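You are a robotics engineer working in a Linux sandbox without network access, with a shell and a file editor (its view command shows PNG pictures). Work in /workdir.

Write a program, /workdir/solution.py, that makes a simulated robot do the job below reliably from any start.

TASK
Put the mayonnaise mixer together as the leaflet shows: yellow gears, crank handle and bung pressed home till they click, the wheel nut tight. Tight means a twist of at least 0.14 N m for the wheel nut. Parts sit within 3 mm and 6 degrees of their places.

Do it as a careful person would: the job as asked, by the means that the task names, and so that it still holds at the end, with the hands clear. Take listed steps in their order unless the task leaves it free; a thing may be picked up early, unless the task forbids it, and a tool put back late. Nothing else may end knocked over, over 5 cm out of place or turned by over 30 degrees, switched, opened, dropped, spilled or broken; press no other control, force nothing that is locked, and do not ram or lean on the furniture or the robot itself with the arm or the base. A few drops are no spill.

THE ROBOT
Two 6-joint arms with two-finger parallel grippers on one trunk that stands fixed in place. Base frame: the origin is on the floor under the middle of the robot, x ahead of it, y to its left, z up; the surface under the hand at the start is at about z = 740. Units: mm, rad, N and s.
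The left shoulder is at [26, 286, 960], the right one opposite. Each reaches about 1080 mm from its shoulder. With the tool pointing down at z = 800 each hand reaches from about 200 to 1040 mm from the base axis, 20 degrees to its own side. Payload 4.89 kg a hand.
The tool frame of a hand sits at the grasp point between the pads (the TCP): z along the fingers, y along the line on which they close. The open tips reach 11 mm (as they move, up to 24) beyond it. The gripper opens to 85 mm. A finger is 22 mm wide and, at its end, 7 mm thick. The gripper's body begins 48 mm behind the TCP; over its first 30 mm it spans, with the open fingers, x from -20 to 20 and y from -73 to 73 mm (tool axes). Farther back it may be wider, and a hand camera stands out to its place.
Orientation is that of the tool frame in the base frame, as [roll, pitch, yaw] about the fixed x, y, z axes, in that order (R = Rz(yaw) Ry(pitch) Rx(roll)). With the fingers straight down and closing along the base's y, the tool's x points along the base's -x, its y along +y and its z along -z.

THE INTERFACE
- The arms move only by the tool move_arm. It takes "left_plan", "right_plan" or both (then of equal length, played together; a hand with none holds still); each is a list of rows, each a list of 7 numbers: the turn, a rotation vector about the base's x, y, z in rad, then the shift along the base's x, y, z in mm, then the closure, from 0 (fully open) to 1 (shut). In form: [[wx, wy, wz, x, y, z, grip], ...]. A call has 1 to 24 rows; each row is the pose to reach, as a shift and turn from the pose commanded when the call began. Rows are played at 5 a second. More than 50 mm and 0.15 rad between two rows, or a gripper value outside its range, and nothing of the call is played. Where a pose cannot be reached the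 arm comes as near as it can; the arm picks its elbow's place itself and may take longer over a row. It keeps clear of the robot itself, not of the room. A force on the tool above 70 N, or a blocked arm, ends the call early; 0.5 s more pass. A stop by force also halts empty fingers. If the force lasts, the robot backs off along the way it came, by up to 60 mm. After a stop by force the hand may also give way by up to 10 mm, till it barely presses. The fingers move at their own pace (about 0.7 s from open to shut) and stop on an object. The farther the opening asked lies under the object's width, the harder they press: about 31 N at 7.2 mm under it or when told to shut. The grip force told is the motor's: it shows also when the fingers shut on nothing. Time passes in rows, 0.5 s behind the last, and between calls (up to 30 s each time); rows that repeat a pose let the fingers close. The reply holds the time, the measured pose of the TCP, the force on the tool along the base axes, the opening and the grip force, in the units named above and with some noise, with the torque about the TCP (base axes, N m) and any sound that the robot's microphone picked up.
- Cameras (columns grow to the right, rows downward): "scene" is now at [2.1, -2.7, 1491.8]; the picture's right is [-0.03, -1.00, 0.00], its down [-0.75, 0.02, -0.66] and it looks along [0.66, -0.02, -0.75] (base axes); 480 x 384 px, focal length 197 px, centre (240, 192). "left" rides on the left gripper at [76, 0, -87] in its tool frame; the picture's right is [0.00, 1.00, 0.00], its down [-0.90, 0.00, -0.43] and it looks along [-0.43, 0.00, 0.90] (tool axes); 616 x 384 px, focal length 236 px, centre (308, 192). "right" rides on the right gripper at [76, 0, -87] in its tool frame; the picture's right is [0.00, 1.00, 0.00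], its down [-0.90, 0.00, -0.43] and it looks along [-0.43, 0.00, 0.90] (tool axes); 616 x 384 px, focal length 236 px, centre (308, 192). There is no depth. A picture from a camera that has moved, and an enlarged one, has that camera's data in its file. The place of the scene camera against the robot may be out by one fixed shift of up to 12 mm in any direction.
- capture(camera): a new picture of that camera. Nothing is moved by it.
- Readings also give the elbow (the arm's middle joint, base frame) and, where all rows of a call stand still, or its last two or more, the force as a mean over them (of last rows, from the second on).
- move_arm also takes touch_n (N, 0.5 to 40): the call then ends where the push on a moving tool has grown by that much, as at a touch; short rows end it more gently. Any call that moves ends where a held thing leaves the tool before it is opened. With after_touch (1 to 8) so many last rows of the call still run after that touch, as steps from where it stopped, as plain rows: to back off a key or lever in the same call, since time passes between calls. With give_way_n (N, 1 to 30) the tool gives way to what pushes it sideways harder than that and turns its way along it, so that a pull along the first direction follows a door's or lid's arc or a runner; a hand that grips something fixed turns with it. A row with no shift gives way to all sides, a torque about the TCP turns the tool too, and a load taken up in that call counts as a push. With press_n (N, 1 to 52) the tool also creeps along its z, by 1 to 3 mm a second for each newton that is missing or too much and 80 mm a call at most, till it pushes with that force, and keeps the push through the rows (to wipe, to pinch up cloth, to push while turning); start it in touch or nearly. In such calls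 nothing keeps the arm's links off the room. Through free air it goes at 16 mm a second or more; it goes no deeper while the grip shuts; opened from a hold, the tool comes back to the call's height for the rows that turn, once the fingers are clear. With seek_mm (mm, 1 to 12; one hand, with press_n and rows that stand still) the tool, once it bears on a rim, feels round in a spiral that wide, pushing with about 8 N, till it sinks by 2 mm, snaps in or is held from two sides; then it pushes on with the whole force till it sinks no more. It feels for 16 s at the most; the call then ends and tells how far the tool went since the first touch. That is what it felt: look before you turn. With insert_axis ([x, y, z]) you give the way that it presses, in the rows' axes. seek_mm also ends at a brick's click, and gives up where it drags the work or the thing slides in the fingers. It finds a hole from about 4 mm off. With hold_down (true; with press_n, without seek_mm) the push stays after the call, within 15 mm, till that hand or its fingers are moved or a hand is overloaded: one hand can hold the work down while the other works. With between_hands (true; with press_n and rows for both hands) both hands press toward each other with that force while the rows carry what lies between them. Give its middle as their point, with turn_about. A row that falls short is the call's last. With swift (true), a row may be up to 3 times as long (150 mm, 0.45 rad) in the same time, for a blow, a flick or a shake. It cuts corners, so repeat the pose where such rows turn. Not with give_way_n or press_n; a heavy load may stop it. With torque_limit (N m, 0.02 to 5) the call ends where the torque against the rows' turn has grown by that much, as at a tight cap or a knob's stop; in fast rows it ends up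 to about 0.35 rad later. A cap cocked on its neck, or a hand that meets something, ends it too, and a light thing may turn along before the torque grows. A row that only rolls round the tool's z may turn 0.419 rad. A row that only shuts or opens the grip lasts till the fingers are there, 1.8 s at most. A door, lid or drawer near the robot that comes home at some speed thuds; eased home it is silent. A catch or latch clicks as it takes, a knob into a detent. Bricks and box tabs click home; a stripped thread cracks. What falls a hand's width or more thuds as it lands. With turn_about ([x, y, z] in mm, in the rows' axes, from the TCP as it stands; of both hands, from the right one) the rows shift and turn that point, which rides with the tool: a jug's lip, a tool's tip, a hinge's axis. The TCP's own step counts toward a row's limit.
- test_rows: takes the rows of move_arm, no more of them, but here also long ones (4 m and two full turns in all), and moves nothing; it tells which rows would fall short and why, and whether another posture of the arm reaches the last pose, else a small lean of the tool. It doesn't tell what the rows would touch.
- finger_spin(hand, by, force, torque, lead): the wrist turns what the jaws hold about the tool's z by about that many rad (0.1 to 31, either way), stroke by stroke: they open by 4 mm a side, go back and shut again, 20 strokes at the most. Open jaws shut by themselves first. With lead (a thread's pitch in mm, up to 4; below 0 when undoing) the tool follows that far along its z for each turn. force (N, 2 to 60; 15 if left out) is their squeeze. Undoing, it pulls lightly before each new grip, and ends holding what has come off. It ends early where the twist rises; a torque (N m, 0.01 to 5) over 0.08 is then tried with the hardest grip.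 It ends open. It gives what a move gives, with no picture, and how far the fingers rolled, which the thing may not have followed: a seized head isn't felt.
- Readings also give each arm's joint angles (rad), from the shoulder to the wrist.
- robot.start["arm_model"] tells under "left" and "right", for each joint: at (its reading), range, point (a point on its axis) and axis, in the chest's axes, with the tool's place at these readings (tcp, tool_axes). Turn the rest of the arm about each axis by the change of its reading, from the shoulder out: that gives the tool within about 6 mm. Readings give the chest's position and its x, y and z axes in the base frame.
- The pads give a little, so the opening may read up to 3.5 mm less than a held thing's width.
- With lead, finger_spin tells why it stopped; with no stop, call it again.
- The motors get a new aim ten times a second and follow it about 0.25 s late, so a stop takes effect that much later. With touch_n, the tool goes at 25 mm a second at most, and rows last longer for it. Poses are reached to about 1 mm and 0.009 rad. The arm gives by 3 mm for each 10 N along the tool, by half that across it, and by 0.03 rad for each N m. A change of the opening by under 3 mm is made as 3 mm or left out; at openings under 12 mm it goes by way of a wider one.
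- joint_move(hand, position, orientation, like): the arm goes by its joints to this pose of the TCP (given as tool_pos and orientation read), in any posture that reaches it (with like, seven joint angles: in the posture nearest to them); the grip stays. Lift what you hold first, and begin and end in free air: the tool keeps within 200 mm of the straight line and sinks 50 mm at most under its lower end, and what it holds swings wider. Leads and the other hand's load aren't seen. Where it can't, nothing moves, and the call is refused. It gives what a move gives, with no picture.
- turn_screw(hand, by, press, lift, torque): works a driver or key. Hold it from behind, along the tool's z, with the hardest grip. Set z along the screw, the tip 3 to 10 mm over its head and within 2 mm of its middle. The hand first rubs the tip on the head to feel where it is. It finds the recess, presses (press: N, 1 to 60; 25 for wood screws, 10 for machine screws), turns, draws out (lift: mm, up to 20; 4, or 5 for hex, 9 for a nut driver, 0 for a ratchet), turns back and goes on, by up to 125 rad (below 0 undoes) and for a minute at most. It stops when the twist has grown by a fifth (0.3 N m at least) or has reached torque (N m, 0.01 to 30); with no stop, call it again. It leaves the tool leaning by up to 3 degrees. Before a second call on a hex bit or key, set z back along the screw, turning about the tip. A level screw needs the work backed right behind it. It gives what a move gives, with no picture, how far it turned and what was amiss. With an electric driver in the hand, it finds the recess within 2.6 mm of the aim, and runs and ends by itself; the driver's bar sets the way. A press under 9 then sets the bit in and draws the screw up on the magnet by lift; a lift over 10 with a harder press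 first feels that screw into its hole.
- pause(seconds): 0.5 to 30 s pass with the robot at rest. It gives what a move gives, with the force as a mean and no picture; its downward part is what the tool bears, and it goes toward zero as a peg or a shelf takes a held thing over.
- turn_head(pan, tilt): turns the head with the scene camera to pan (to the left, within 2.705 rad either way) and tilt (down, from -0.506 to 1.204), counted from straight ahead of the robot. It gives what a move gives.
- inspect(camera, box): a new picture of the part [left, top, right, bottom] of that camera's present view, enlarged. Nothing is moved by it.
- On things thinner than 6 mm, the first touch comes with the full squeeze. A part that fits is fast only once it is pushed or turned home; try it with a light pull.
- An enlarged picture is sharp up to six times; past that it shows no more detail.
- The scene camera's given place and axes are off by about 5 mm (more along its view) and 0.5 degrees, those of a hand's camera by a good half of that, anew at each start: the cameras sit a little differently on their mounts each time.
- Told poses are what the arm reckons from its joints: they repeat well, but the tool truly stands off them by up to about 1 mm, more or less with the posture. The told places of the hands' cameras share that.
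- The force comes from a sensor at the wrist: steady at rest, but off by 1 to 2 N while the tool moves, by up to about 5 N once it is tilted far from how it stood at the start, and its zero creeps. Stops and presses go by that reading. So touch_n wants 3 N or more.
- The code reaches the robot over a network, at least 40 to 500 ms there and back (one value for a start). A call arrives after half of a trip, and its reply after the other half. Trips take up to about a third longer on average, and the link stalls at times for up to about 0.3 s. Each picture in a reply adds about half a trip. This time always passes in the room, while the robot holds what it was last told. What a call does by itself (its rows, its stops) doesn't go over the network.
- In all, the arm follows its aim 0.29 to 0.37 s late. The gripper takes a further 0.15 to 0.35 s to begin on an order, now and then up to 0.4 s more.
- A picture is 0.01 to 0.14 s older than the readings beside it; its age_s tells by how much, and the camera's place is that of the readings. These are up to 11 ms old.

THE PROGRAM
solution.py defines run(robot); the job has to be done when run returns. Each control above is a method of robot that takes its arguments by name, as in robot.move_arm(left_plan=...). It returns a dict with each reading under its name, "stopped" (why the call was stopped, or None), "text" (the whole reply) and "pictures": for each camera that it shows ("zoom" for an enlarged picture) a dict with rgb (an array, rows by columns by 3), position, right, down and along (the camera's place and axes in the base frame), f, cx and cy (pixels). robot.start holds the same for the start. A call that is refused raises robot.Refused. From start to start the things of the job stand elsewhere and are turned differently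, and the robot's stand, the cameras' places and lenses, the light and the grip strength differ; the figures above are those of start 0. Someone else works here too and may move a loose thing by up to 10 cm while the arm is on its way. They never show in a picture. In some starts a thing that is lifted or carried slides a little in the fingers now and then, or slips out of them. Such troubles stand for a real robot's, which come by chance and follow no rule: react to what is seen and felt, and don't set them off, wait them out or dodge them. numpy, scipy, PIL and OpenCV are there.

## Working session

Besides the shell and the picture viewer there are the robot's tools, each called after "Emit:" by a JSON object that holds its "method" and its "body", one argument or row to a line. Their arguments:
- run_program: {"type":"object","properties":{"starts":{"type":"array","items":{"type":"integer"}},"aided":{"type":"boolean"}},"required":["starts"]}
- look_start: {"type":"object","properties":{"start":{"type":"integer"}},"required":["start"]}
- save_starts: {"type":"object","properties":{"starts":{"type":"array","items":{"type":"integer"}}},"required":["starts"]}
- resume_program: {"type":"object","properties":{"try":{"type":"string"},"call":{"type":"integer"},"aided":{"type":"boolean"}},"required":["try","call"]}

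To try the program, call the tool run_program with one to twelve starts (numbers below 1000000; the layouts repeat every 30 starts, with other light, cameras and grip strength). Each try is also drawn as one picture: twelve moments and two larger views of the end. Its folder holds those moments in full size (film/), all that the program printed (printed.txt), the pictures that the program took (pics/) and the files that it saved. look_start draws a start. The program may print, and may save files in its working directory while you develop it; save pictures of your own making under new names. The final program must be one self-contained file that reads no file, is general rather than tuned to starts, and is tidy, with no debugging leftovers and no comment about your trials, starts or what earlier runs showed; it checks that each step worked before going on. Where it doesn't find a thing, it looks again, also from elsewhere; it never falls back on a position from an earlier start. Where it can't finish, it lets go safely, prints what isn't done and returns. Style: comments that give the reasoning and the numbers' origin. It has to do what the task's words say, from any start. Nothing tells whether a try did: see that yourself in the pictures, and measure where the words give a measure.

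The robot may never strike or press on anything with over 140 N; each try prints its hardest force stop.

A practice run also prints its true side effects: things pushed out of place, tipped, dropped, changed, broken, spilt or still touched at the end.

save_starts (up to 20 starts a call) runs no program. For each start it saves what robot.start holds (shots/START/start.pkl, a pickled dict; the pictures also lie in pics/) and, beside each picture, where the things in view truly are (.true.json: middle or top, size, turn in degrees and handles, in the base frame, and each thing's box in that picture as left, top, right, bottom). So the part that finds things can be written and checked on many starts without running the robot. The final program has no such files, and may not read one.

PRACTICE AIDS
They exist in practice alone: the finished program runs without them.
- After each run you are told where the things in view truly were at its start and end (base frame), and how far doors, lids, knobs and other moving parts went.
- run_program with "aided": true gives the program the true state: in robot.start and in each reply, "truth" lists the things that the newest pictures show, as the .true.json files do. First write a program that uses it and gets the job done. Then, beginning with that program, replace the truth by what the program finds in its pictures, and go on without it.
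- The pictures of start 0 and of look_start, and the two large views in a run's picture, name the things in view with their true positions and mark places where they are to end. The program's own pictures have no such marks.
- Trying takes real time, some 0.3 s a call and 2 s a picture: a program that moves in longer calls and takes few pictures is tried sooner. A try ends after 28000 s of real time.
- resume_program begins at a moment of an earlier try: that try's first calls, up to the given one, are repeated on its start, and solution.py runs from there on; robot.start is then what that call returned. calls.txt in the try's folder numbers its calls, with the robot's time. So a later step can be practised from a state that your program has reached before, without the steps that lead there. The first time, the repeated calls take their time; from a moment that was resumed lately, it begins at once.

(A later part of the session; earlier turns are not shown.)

```bash
cd /workdir && wc -l src/*.py && cat dev/build.py
```

```text
   78 src/a_head.py
  126 src/b_solids.py
  113 src/c_parts.py
  305 src/d_vision.py
  123 src/e_hand.py
  445 src/f_job.py
   10 src/g_debug.py
 1200 total
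import glob,sys
s=''.join(open(f).read() for f in sorted(glob.glob('/workdir/src/*.py')))
open('/workdir/dev/sol.py','w').write(s)
if sys.argv[0].endswith('build.py'):
    if 'final' in sys.argv: s=''.join(l for l in s.splitlines(True) if not l.rstrip().endswith('#D'))
    compile(s,'solution.py','exec'); open('/workdir/solution.py','w').write(s)
```

```bash
cd /workdir && cat src/a_head.py src/b_solids.py src/c_parts.py
```

```text
"""Puts the mayonnaise mixer together in the order of its leaflet.

The left hand sets the two beaters and the lid, the right hand all the rest. Every part
is found by laying a solid model of it on the edges in the hand cameras' pictures. The
fits have about 1 mm of play, so each hand first calibrates its camera, looks once more
just before it grips, and measures how the part sits in its fingers before it sets it in.
A part is let go only when the depth reached shows that it is home.

Units: mm, rad, N. A pose is a 4 x 4 matrix; a part's origin is the middle of its foot.
"""
import itertools
from dataclasses import dataclass

import cv2
import numpy as np
from scipy.optimize import least_squares
from scipy.spatial.transform import Rotation

UP = np.array([0.0, 0.0, 1.0])


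# ------------------------------------------------------------------ poses

def pose_of(position=(0, 0, 0), yaw=0.0, axes=None):
    pose = np.eye(4)
    pose[:3, :3] = turn([0, 0, yaw]) if axes is None else axes
    pose[:3, 3] = position
    return pose


def turn(vector):
    return Rotation.from_rotvec(vector).as_matrix()


def turn_between(start, end):
    return Rotation.from_matrix(end[:3, :3] @ start[:3, :3].T).as_rotvec()


def apply(pose, points):
    return np.asarray(points, float) @ pose[:3, :3].T + pose[:3, 3]


def inverse(pose):
    return np.linalg.inv(pose)


def shifted(pose, shift):
    return pose_of(pose[:3, 3] + shift, axes=pose[:3, :3])


def moves_in(frame, steps):
    """Steps (three shifts, three turns) along and about the frame's axes, as moves in the base frame."""
    steps = np.asarray(steps, float)
    moves = np.tile(np.eye(4), steps.shape[:-1] + (1, 1))
    moves[..., :3, :3], moves[..., :3, 3] = turn(steps[..., 3:]), steps[..., :3]
    return frame @ moves @ inverse(frame)


def yaw_of(pose):
    return float(np.arctan2(pose[1, 0], pose[0, 0]))


def tilt_of(pose):
    return float(np.arccos(np.clip(pose[2, 2], -1, 1)))


def wrap(angle, period=2 * np.pi):
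    return (angle + period / 2) % period - period / 2


def unit(vectors):
    return vectors / np.maximum(np.linalg.norm(vectors, axis=-1, keepdims=True), 1e-9)


def apart(a, b):
    """Level distance between two poses."""
    return float(np.linalg.norm(a[:2, 3] - b[:2, 3]))


# ------------------------------------------------------------------ solids
# A solid tells which points lie inside it (for what hides what) and gives its edges as
# an eye sees them: rows of point and direction, one for every `gap` mm.

SKIN = 0.3  # solids count as this much smaller, so that they don't hide their own edges


def line(start, end, gap):
    start, end = np.asarray(start, float), np.asarray(end, float)
    count = max(1, round(np.linalg.norm(end - start) / gap))
    share = (np.arange(count)[:, None] + 0.5) / count
    return np.hstack([start + share * (end - start), np.tile(unit(end - start), (count, 1))])


def ring(x, y, radius, z, gap):
    angle = np.linspace(0, 2 * np.pi, max(12, round(2 * np.pi * radius / gap)), endpoint=False)
    cos, sin = np.cos(angle), np.sin(angle)
    return np.column_stack([x + radius * cos, y + radius * sin, 0 * cos + z, -sin, cos, 0 * cos])


class Lathe:
    """A turned solid. Outline and bore are (radius, height) corners from foot to top."""

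    def __init__(self, outline, at=(0, 0), bore=()):
        self.outline, self.at, self.bore = np.array(outline, float), at, np.array(bore, float)
        self.rings = [*outline, *bore[-1:]]

    def inside(self, points):
        radius, z = np.hypot(points[..., 0] - self.at[0], points[..., 1] - self.at[1]), points[..., 2]
        radii, heights = self.outline.T
        solid = (z > heights[0] + SKIN) & (z < heights[-1] - SKIN) & (radius < np.interp(z, heights, radii) - SKIN)
        if len(self.bore):
            solid &= radius > np.interp(z, self.bore[:, 1], self.bore[:, 0]) + SKIN
        return solid

    def edges(self, eye, gap):
        found = [ring(*self.at, radius, z, gap) for radius, z in self.rings]
        offset = eye[:2] - self.at
        for (r0, z0), (r1, z1) in zip(self.outline, self.outline[1:]):
            if z1 - z0 < 3:
                continue
            # A cone's flanks lie where the line of sight touches it.
            reach = (r0 + (r1 - r0) / (z1 - z0) * (eye[2] - z0)) / max(np.hypot(*offset), 1e-6)
            for side in (-1, 1) if abs(reach) < 0.95 else ():
                angle = np.arctan2(offset[1], offset[0]) + side * np.arccos(reach)
                way = np.array([np.cos(angle), np.sin(angle)])
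                found.append(line([*(self.at + r0 * way), z0], [*(self.at + r1 * way), z1], gap))
        return found


class Block:
    """A box. Its edges are those of its top: the sides, up to the rounded corners, and the holes."""

    def __init__(self, low, high, corner=1.0, holes=()):
        self.low, self.high = np.array(low, float), np.array(high, float)
        self.corner, self.holes = corner, holes

    def inside(self, points):
        return np.all((points > self.low + SKIN) & (points < self.high - SKIN), axis=-1)

    def distance(self, points):
        return np.linalg.norm(points - np.clip(points, self.low, self.high), axis=-1)

    def edges(self, eye, gap):
        (x0, y0, _), (x1, y1, z), cut = self.low, self.high, self.corner
        return ([line([x0 + cut, y, z], [x1 - cut, y, z], 2 * gap) for y in (y0, y1)]
                + [line([x, y0 + cut, z], [x, y1 - cut, z], 2 * gap) for x in (x0, x1)]
                + [ring(x, y, radius, z, gap) for x, y, radius in self.holes])


class Glass(Block):
    """A box that hides nothing."""

    def inside(self, points):
        return np.zeros(points.shape[:-1], bool)


class Teeth:
    """Gear teeth, one of them along x; flank gives (radius, half width) from root to tip."""

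    def __init__(self, count, flank, top):
        self.pitch, self.flank, self.top = 2 * np.pi / count, np.array(flank, float), top
        outline = [(r, -w) for r, w in flank] + [(r, w) for r, w in flank[::-1]]
        tooth = np.vstack([line([*a, top], [*b, top], 1.6) for a, b in zip(outline, outline[1:])])
        turns = [turn([0, 0, k * self.pitch]).T for k in range(count)]
        self.samples = np.vstack([np.hstack([tooth[:, :3] @ t, tooth[:, 3:] @ t]) for t in turns])

    def inside(self, points):
        radius, z = np.hypot(points[..., 0], points[..., 1]), points[..., 2]
        across = radius * np.abs(wrap(np.arctan2(points[..., 1], points[..., 0]), self.pitch))
        return (z > 0) & (z < self.top - SKIN) & (across < np.interp(radius, *self.flank.T, right=0) - SKIN)

    def edges(self, eye, gap):
        return [self.samples]


class Wires:
    """Four wire hoops round a shaft; path gives a hoop's middle line as (radius, height)."""

    def __init__(self, path, radius):
        self.radius = radius
        self.hoops = [np.array([[r * c, r * s, z] for r, z in path]) for c, s in ((1, 0), (0, 1), (-1, 0), (0, -1))]

    def inside(self, points):
        return np.zeros(points.shape[:-1], bool)

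    def edges(self, eye, gap):
        found = []
        for hoop in self.hoops:
            for start, end in zip(hoop, hoop[1:]):
                along = unit(end - start)
                across = self.radius * unit(np.cross(along, eye - start))
                found += [line(start + 2 * along + side, end - 2 * along + side, gap) for side in (across, -across)]
        return found


def hidden(points, eye, bodies):
    """Which of the points one of the bodies, each given as (solids, pose), hides from the eye."""
    steps = np.cumsum(np.linspace(0.5, 2.5, 90))  # to 135 mm; finest where a thing hides its own edges
    ways, blocked = unit(eye - points), np.zeros(len(points), bool)
    for solids, pose in bodies:
        starts, local_ways = apply(inverse(pose), points[~blocked]), ways[~blocked] @ pose[:3, :3]
        rays = (starts[:, None] + local_ways[:, None] * steps[:, None]).astype(np.float32)
        blocked[~blocked] = np.any([solid.inside(rays).any(axis=1) for solid in solids], axis=0)
    return blocked


# ------------------------------------------------------------------ the kit
# The sizes are measured in close-up pictures, to about 0.2 mm; the places are the leaflet's.

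TABLE = 740.0
TRAY = TABLE + 4
SOCKETS = (-34.0, 8.0)  # along the jar; the lid has its shaft holes over them
POST, PIN = 59.0, 22.6  # the wheel's post on the lid, the handle's pin on the wheel
BUNG_HOLE, DRIPPER_HOLE = (-55.0, -28.0), (-55.0, 28.0)
GEAR_PITCH, WHEEL_PITCH = 2 * np.pi / 14, 2 * np.pi / 20


@dataclass(eq=False)
class Kind:
    """One sort of part."""
    name: str
    solids: list
    paint: dict             # colour: points at the part that show it
    least: float            # its edges agree at least this well where it is there, and half as well where not
    size: tuple             # its radius and height
    grip: tuple = ()        # where the fingertips go
    width: float = 0.0      # between the pads there
    skew: float = np.pi     # how far the pads may stand askew of the part's x axis
    period: float = 0.0     # the turn that brings it back onto itself; 0 if it is round
    likeness: float = 0.0   # the turn after which it looks nearly the same
    holder: tuple = ()      # what it stands in, in the tray
    floor: float = TRAY     # the height of its foot there
    entry: float = 0.0      # how far above its seat it first meets its mate
    clicks: bool = False


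def spots(xs, ys, zs):
    return np.array(list(itertools.product(xs, ys, zs)), float)


def round_about(radius, z, count=12):
    return np.array([(radius * np.cos(a), radius * np.sin(a), z) for a in np.arange(count) * 2 * np.pi / count])


JAR = Kind("jar",
           [Glass((-80, -55, 0), (80, 55, 7), corner=6), Glass((-72, -47.3, 0), (72, 47.3, 93), corner=10)]
           + [Lathe([(8.9, 16), (8.9, 36)], at=(x, 0), bore=[(4.5, 33), (6.6, 36)]) for x in SOCKETS],
           {"cool": spots((-55, -13, 30, 55), (-25, 25), [12]), "dark": spots(SOCKETS, (-5, 5), [30])},
           least=0.5, size=(85, 93), period=2 * np.pi, likeness=np.pi, floor=TABLE)
BEATER = Kind("beater",
              [Lathe([(2.5, 0), (3.9, 2), (3.9, 85.7), (2.9, 86.5), (2.9, 101), (1.9, 103)]),
               Wires([(4, 24.5), (16.8, 29.2), (16.8, 53.7), (4, 64)], 0.95)],
              {"busy": np.vstack([round_about(16.8, z, 4) for z in (30, 42, 53)] + [[(0, 0, 101)]]), "bare": round_about(40, 20)},
              least=0.33, size=(19, 103), grip=(0, 0, 68), width=8, period=np.pi / 2, likeness=np.pi / 2,
              holder=[Lathe([(8.5, 0), (8.5, 17.5)])], entry=20)
LID = Kind("lid",
           [Block((-76, -51, 8), (76, 51, 14),
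                  holes=[(x, 0, 4.5) for x in SOCKETS] + [(*BUNG_HOLE, 6.1), (*DRIPPER_HOLE, 5.2)]),
            Block((-22, -49.3, 14), (18, -40.3, 34), corner=2),
            Lathe([(9, 14), (9, 16), (4.8, 16), (4.8, 35.3), (3, 37.5), (3, 45.7), (2.2, 47)], at=(POST, 0))],
           {"pale": spots((-68, -15, 30, 68), (-42, -15, 15, 42), [14])},
           least=0.6, size=(80, 47), grip=(-2, -44.8, 16.5), width=8, skew=0, period=2 * np.pi, likeness=np.pi, entry=25)
GEAR = Kind("yellow gear",
            [Lathe([(17.3, 0), (17.3, 7.8), (10, 7.8), (10, 20.4), (9, 22)]),
             Teeth(14, [(17.4, 1.9), (21, 1.7), (23, 0.7)], 7.8)],
            {"yellow": spots((-10, 0, 10), (-10, 0, 10), [8])},
            least=0.4, size=(23, 22), grip=(0, 0, 10), width=20, period=GEAR_PITCH, likeness=GEAR_PITCH, entry=16, clicks=True)
WHEEL = Kind("crank wheel",
             [Lathe([(26.3, 0), (26.3, 7.8), (10.9, 7.8), (10.9, 20)], bore=[(5.4, 0), (5.4, 20)]),
              Teeth(20, [(26.4, 1.85), (30, 1.65), (32, 0.7)], 7.8),
              Lathe([(4.3, 8), (4.3, 11.4), (2.75, 11.4), (2.75, 21), (2, 22)], at=(PIN, 0))],
             {"red": spots((-15, 0, 15), (-15, 15), [8])},
             least=0.4, size=(32, 22), grip=(0, 0, 10), width=22, skew=0.4, period=2 * np.pi, likeness=WHEEL_PITCH, entry=31)
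NUT = Kind("wheel nut",
           [Lathe([(11.6, 0), (11.6, 13.6), (10.7, 15)])],
           {"busy": round_about(11.3, 13), "bare": np.vstack([round_about(21, 7), round_about(4, 15, 4)])},
           least=0.28, size=(12, 15), grip=(0, 0, 6), width=23, entry=2.5)
HANDLE = Kind("crank handle",
              [Lathe([(7.9, 0), (7.8, 12.3), (8.75, 27.8), (6, 33)])],
              {"dark": spots((-3, 3), (-3, 3), (6, 18, 30))},
              least=0.55, size=(9, 33), grip=(0, 0, 16), width=17.5, entry=10, clicks=True)
BUNG = Kind("bung",
            [Lathe([(3.5, 0), (5.9, 2.2), (5.9, 10.2), (9, 10.2), (9, 26.5), (8, 28)])],
            {"blue": spots((-4, 4), (-4, 4), (20, 27))},
            least=0.5, size=(11, 28), grip=(0, 0, 15), width=18, holder=[Lathe([(11, 0), (11, 10)])], entry=10, clicks=True)
DRIPPER = Kind("dripper",
               [Lathe([(3, 0), (4.8, 1.4), (4.8, 12), (9, 12), (9, 28), (22, 44.4), (22, 62)],
                      bore=[(3, 28), (19, 44), (19, 62)])],
               {"green": spots((-12, 0, 12), (-12, 0, 12), [56])},
               least=0.55, size=(22, 62), grip=(0, 0, 45), width=44, holder=[Lathe([(10, 0), (10, 12)])], entry=12)
NEEDLE = Kind("needle",
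              [Lathe([(1, 0), (2.1, 1.8), (2.1, 19.8), (5.1, 19.8), (5.1, 22.8), (2.1, 22.8), (2.1, 61.3), (7, 61.3),
                      (7, 74.4), (6, 76)])],
              {"dark": spots((-2, 2), (-2, 2), [3]), "grey": spots((-3, 3), (-3, 3), [72])},
              least=0.5, size=(7, 76), grip=(0, 0, 60), width=14, holder=[Lathe([(7.1, -2), (7.1, 19.6)])], floor=TRAY + 2, entry=20)
GEAR_TRAY = Kind("tray", [Glass((-118, -163, 0), (118, 163, 26), corner=20)],
                 {"grey": spots((-105, 105), (-50, 0, 50), [4])},
                 least=0.4, size=(0, 26), period=np.pi, likeness=np.pi, floor=TABLE)


def fingertip(opening):
    """How far the tips reach beyond the TCP: they swing on an arc, from 24 mm when shut to 11 when open."""
    return 24 - 76 + np.sqrt(76 ** 2 - (opening / 2) ** 2)


def gripper(opening):
    """The gripper in the tool frame: on either side a finger, its link and half of the body."""
    tip, half = fingertip(opening), opening / 2 - 0.7  # the pads sink into what they hold
    solids = []
    for x, near, far, top, end in ((11.3, 0, 8.2, tip - 38, tip), (9, 7, 16.7, tip - 38, tip - 3),
                                   (20, 0, 75, -120, tip - 36)):
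        solids += [Block((-x, half + near, top), (x, half + far, end)),
                   Block((-x, -half - far, top), (x, -half - near, end))]
    return solids


WRIST = Block((-45, -45, -200), (105, 45, -62))  # room for the wrist and the camera, in the tool frame
```

```bash
cd /workdir && cat src/d_vision.py
```

```text
# ------------------------------------------------------------------ pictures

class View:
    """A hand camera's picture, with the place of that camera and of its gripper."""

    def __init__(self, picture, mount, tool, opening):
        self.rgb = np.asarray(picture["rgb"], np.float32)
        self.f, self.centre = picture["f"], np.array([picture["cx"], picture["cy"]]) - 0.5
        axes = np.column_stack([picture[key] for key in ("right", "down", "along")])
        self.told = pose_of(picture["position"], axes=Rotation.from_matrix(axes).as_matrix())
        self.camera = self.told @ mount
        self.gripper, self.tips = (gripper(opening), tool), apply(tool, [0, 0, fingertip(opening)])
        self.smooth = cv2.GaussianBlur(self.rgb, (0, 0), 0.8)
        self.fields, self.colours = {}, {}
        self.blind = np.zeros(self.rgb.shape[:2], np.uint8)
        for block in self.gripper[0]:
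            corners = spots(*zip(np.maximum(block.low - 2, [-99, -99, -60]), block.high + 2))
            cv2.fillConvexPoly(self.blind, cv2.convexHull(self.project(apply(tool, corners)).astype(np.int32)), 1)

    @property
    def eye(self):
        return self.camera[:3, 3]

    def project(self, points):
        local = (points - self.eye) @ self.camera[:3, :3]
        return self.centre + self.f * local[..., :2] / np.maximum(local[..., 2:], 1.0)

    def shows(self, points):
        """Whether the points lie within the picture and, if they are below the fingertips, not behind the gripper."""
        pixels = self.project(points)
        within = np.all((pixels > 3) & (pixels < np.array(self.blind.shape[::-1]) - 4), axis=-1)
        return within & ((self.read(self.blind, pixels) == 0) | (points[..., 2] > self.tips[2] - 30))

    def scale(self, point):
        """Pixels for each mm at that point."""
        return self.f / max((point - self.eye) @ self.camera[:3, 2], 1.0)

    def read(self, image, pixels):
        column = np.clip(np.rint(pixels[..., 0]).astype(int), 0, image.shape[1] - 1)
        row = np.clip(np.rint(pixels[..., 1]).astype(int), 0, image.shape[0] - 1)
        return image[row, column]

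    def coloured(self, colour, points):
        """The share of the points (last axis but one) that show this colour.

        Ratios of the channels don't change with the light's strength; the bounds lie midway
        between the parts and the wood or the grey trays, with room for a colour cast of 0.1.
        """
        if not self.colours:
            red, green, blue = np.moveaxis(np.log(self.smooth + 4), 2, 0)
            red, blue = red - green, blue - green
            light = self.smooth.mean(axis=2)
            light /= cv2.blur(light, (101, 101)) + 1
            grey = (np.abs(red) < 0.16) & (np.abs(blue) < 0.35)
            busy = cv2.GaussianBlur(np.abs(self.edge_field(0)) ** 2, (0, 0), 1.2 * self.scale(points.reshape(-1, 3)[0]))
            self.colours = {"busy": busy > 0.12, "bare": (busy < 0.12) & grey,
                            "yellow": (blue < -0.7) & (red > 0) & (red < 0.55), "red": red > 0.6,
                            "blue": blue - red > 0.28, "green": (red < -0.27) & (blue < -0.25),
                            "cool": red < 0.08, "grey": grey, "pale": grey & (light > 0.85),
                            "dark": (light < 0.75) & (np.abs(red) < 0.25) & (np.abs(blue) < 0.3)}
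        return (self.read(self.colours[colour], self.project(points)) & self.shows(points)).mean(axis=-1)

    def edge_field(self, slack):
        """At each pixel the edge's doubled angle as a complex number, of size 1 for a clear edge.

        Contrast counts against the brightness nearby, so that shade and sun weigh alike, and
        grain of any direction averages out. Edges are widened by `slack` pixels.
        """
        slack = round(2 * slack) / 2 if slack >= 0.75 else 0
        if 0 not in self.fields:
            image = cv2.GaussianBlur(self.rgb, (0, 0), 1.1)
            level = cv2.GaussianBlur(self.rgb.mean(axis=2), (0, 0), 3)[..., None] + 25
            slope = (cv2.Sobel(image, cv2.CV_32F, 1, 0) + 1j * cv2.Sobel(image, cv2.CV_32F, 0, 1)) / (8 * level)
            field = (slope ** 2).mean(axis=2)
            self.fields[0] = field / (np.abs(field) + 0.016 ** 2)  # 1.6 % a pixel is twice the grain
        if slack not in self.fields:
            real, imaginary = (cv2.GaussianBlur(np.ascontiguousarray(part), (0, 0), slack)
                               for part in (self.fields[0].real, self.fields[0].imag))
            field = (real + 1j * imaginary) * np.hypot(1, slack / 1.8)
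            self.fields[slack] = field / np.maximum(np.abs(field), 1)
        return self.fields[slack]

    def edges_of(self, bodies, others=(), gap=1.2):
        """Those edges of the bodies that this picture should show: points and directions, in the base frame."""
        points, along = edges_from(self.eye, bodies, gap)
        keep = self.shows(points)
        keep[keep] = ~hidden(points[keep], self.eye, [self.gripper, *bodies, *others])
        return points[keep], along[keep]

    def normals(self, points, along):
        way = unit(self.project(points + 0.1 * along) - self.project(points))
        return way[..., ::-1] * [1, -1]

    def agreement(self, points, along, slack):
        """How well edges of the picture lie on these (1: all do); leading axes hold rival poses."""
        normal = self.normals(points, along)
        wanted = (normal[..., 0] - 1j * normal[..., 1]) ** 2
        return ((self.read(self.edge_field(slack), self.project(points)) * wanted).real * self.shows(points)).mean(axis=-1)

    def misfits(self, points, along, reach):
        """For each point: the offset in pixels to the best edge within reach, that edge's weight,
        and the pixels that the point goes toward it for each mm along the base axes."""
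        pixels, normal = self.project(points), self.normals(points, along)
        offsets = np.arange(-np.ceil(reach) - 1.5, np.ceil(reach) + 1.6, 0.5)
        profile = 0
        for aside in (-1.5, 0, 1.5):
            places = (pixels + aside * normal[:, ::-1] * [1, -1])[:, None] + offsets[:, None] * normal[:, None]
            profile = profile + cv2.remap(self.smooth, places.astype(np.float32), None, cv2.INTER_CUBIC,
                                          borderMode=cv2.BORDER_REPLICATE) / 3
        slope = np.sqrt(((profile[:, 2:] - profile[:, :-2]) ** 2).mean(axis=2))
        slope /= profile.mean(axis=(1, 2))[:, None] + 25
        before, peak, after, offsets = slope[:, :-2], slope[:, 1:-1], slope[:, 2:], offsets[2:-2]
        strength = np.where((peak >= before) & (peak > after), peak ** 2 / (peak ** 2 + 0.03 ** 2), 0)
        best = np.arange(len(points)), (strength * np.exp(-(offsets / reach) ** 2)).argmax(axis=1)
        bend = np.minimum(before[best] - 2 * peak[best] + after[best], -1e-9)
        offset = offsets[best[1]] + 0.25 * np.clip((before[best] - after[best]) / bend, -1, 1)
        gain = np.stack([((self.project(points + step) - self.project(points - step)) * normal).sum(axis=1)
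                         for step in 0.5 * np.eye(3)], axis=1)
        return offset, strength[best] / (1 + (offset / (0.4 * reach)) ** 2), gain


def edges_from(eye, bodies, gap):
    """The bodies' edges as points and directions, about `gap` apart as the eye sees them."""
    points, along = [], []
    for solids, pose in bodies:
        local = np.vstack([edge for solid in solids for edge in solid.edges(apply(inverse(pose), eye), gap)])
        points.append(apply(pose, local[:, :3]))
        along.append(local[:, 3:] @ pose[:3, :3].T)
    points, along = np.vstack(points), np.vstack(along)
    seen_length = np.cumsum(np.linalg.norm(np.cross(along, unit(eye - points)), axis=1))
    keep = np.diff(np.floor(seen_length), prepend=-1) > 0
    return points[keep], along[keep]


def carried(moves, points, along):
    """Edges after a move, or after each of many."""
    turns = np.swapaxes(moves[..., :3, :3], -1, -2)
    return points @ turns + moves[..., None, :3, 3], along @ turns


def moved(move, bodies):
    return [(solids, move @ pose) for solids, pose in bodies]


def thinned(points, along, count):
    keep = np.unique(np.linspace(0, len(points) - 1, count).astype(int))
    return points[keep], along[keep]


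# ------------------------------------------------------------------ finding things

FEWEST_EDGES = 25  # with fewer edge points in sight a thing counts as not seen


def scan(view, points, along, frame, leeway):
    """The best step on ever finer grids, along those axes where the edges may be off by over 1 mm."""
    points, along = thinned(points, along, 300)
    squares = (apply(inverse(frame), points) ** 2).mean(axis=0)
    lever = np.concatenate([np.ones(3), np.sqrt(squares.sum() - squares)])
    step, span = np.zeros(6), leeway * lever
    while (span > 1).any():
        wide = span > 1
        pitch = max(0.6, (np.prod(2 * span[wide]) / 2500) ** (1 / wide.sum()))
        counts = (span / pitch).astype(int) * wide
        trials = step + np.array(list(itertools.product(*(range(-n, n + 1) for n in counts)))) * pitch / lever
        scores = view.agreement(*carried(moves_in(frame, trials), points, along),
                                0.55 * pitch * view.scale(points.mean(axis=0)))
        step = trials[np.argmax(scores - 0.01 * ((trials / leeway) ** 2).sum(axis=1))]
        span = np.minimum(span, pitch if counts.any() else 0)
    return step


def locate(views, bodies, frame, leeway, others=()):
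    """The move that lays the bodies on their edges in the views, and how well they agree in the last view.

    The leeway tells how far they may be off, along and about the frame's axes (two standard deviations).
    """
    leeway = np.maximum(leeway, 1e-5)
    points, along = views[-1].edges_of(bodies, others)
    if len(points) < FEWEST_EDGES:
        return np.eye(4), 0.0
    step = scan(views[-1], points, along, frame, leeway)
    move = moves_in(frame, step)
    sights = [(view, *carried(inverse(move), *view.edges_of(moved(move, bodies), others))) for view in views]
    if len(sights[-1][1]) < FEWEST_EDGES:
        return np.eye(4), 0.0
    for reach in (1.3, 1.0, 0.7, 0.7, 0.7):
        stiffness, pull = np.diag(4 / leeway ** 2), -4 * step / leeway ** 2
        for view, points, along in (sight for sight in sights if len(sight[1])):
            points, along = carried(move, points, along)
            scale = view.scale(points.mean(axis=0))
            offset, weight, gain = view.misfits(points, along, max(2.0, reach * scale))
            # An edge is good to 0.2 mm and 0.4 pixels, and ten neighbouring points err alike.
            weight = weight / (10 * ((0.2 * scale) ** 2 + 0.4 ** 2))
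            pivot = (move @ frame)[:3, 3]
            levers = np.hstack([gain @ frame[:3, :3], np.cross(points - pivot, gain) @ frame[:3, :3]])
            stiffness += levers.T @ (levers * weight[:, None])
            pull += levers.T @ (weight * offset)
        step = step + np.linalg.solve(stiffness, pull)
        move = moves_in(frame, step)
    view, points, along = sights[-1]
    points, along = carried(move, points, along)
    return move, float(view.agreement(points, along, 0.25 * view.scale(points.mean(axis=0))))


def paintwork(view, kind, poses):
    """How far the picture has the kind's colours where it would have them at each of these poses."""
    return np.min([view.coloured(colour, carried(poses, points, points)[0])
                    for colour, points in kind.paint.items()], axis=0)


def standing(view, kind, guess, reach, others=()):
    """The pose of a thing that stands upright within reach of the guess, and how well its edges agree."""
    pose, score, solids = guess, 0.0, [*kind.solids, *kind.holder]
    for spin in (min(kind.likeness / 2, 0.25) if kind.likeness > 2 else kind.likeness / 2, kind.likeness / 20):
        move, score = locate([view], [(solids, pose)], pose, (reach, reach, 0, 0, 0, spin), others)
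        pose, reach = move @ pose, 1.0
        if score and kind.period > kind.likeness:
            rivals = [pose @ pose_of(yaw=yaw) for yaw in np.arange(0, kind.period - 0.01, kind.likeness)]
            pose = max(rivals, key=lambda rival: view.agreement(*view.edges_of([(kind.solids, rival)], others), 1)
                       + 0.2 * paintwork(view, kind, rival))
    return pose, score


def search(view, kind, centre, span, taken=(), most=3):
    """Where things of this kind may stand within span of the centre: (merit, pose), the likeliest first.

    Places with the wrong colours drop out at once, and so do those taken, given as (middle, radius).
    """
    solids, yaws = [*kind.solids, *kind.holder], [0.0]
    pitch = 4.0 if kind.likeness >= np.pi else 2.0
    if kind.likeness > 1:
        yaws = np.arange(0, kind.period, 0.09 if pitch > 2 else 0.2)
    else:  # fine teeth would want too many turns; the round body alone will do
        solids = [solid for solid in solids if isinstance(solid, Lathe) and solid.at == (0, 0)]
    tile = 64  # over this width the outline that the eye sees hardly changes
    inner = spots(*[np.arange(0, tile, pitch) - tile / 2] * 2, [0])
    steps = np.arange(-np.ceil(span / tile - 0.5), np.ceil(span / tile - 0.5) + 1) * tile
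    rough = []
    for middle in spots(centre[0] + steps, centre[1] + steps, [kind.floor]):
        places = middle + inner
        for place, radius in taken:
            places = places[np.linalg.norm(places[:, :2] - place, axis=1) > radius]
        for yaw in yaws if view.shows(places).any() else ():
            poses = np.tile(pose_of(yaw=yaw), (len(places), 1, 1))
            poses[:, :3, 3] = places
            paint = paintwork(view, kind, poses)
            if paint.max() > 0.55:
                poses, paint, eye = poses[paint > 0.55], paint[paint > 0.55], apply(inverse(pose_of(middle, yaw)), view.eye)
                points, along = thinned(*edges_from(eye, [(solids, np.eye(4))], 2.0), 150)
                seen = ~hidden(points, eye, [(solids, np.eye(4))])
                merit = 0.3 * paint + view.agreement(*carried(poses, points[seen], along[seen]),
                                                     0.55 * pitch * view.scale(middle))
                rough.append((merit.max(), poses[merit.argmax()]))
    found = []
    for _, guess in distinct(rough)[:most]:
        pose, score = standing(view, kind, guess, pitch + 1)
        in_sight = view.shows(edges_from(view.eye, [(solids, pose)], 4.0)[0]).mean()
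        found.append((score * np.sqrt(in_sight) + 0.3 * paintwork(view, kind, pose), pose))
    return distinct(found)


def distinct(finds):
    """Of finds (merit, pose) the best at each place, in order of merit."""
    kept = []
    for merit, pose in sorted(finds, key=lambda find: -find[0]):
        if all(apart(pose, other) > 15 for _, other in kept):
            kept.append((merit, pose))
    return kept


def true_mount(views, bodies, frame, others=()):
    """How the camera truly sits against its told place, from views of something that stood still.

    A wrong mount puts the thing elsewhere in each view; the right one makes them all agree.
    Gives the mount, the move of the bodies and the largest misfit of a view, in mm.
    """
    def take(values):  # the mount counts in units of the errors that the task states: 3 mm and 0.3 degrees
        mount = moves_in(np.eye(4), values[:6] * [3, 3, 3, 0.005, 0.005, 0.005])
        for view in views:
            view.camera = view.told @ mount
        return mount, moves_in(frame, [values[6], values[7], 0, 0, 0, values[8] / 60])

    def misfits(values):
        move = take(values)[1]
        return [((view.project(apply(move, points)) - pixels) * normal).sum(axis=1) for view, points, pixels, normal in marks]

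    values = np.zeros(9)
    for leeways in ([(10, 10, 0, 0, 0, 0.05), (2, 2, 9, 0, 0, 0.01)], [(1, 1, 1, 0, 0, 0.01)]):
        marks = []
        for view in views:
            move = take(values)[1]
            for leeway in leeways:
                move = locate([view], moved(move, bodies), move @ frame, leeway, others)[0] @ move
            points, along = view.edges_of(moved(move, bodies), others)
            if len(points) < FEWEST_EDGES:
                return np.eye(4), np.eye(4), np.inf
            offset, weight, _ = view.misfits(points, along, 2.5)
            normal = view.normals(points, along)
            marks.append((view, apply(inverse(move), points), view.project(points) + normal * offset[:, None],
                          normal * np.sqrt(weight)[:, None] / view.scale(frame[:3, 3])))
        values = least_squares(lambda trial: np.concatenate([*misfits(trial), 2 * trial[:6]]), values).x
    return *take(values), max(float(np.sqrt(np.mean(misfit ** 2))) for misfit in misfits(values))
```

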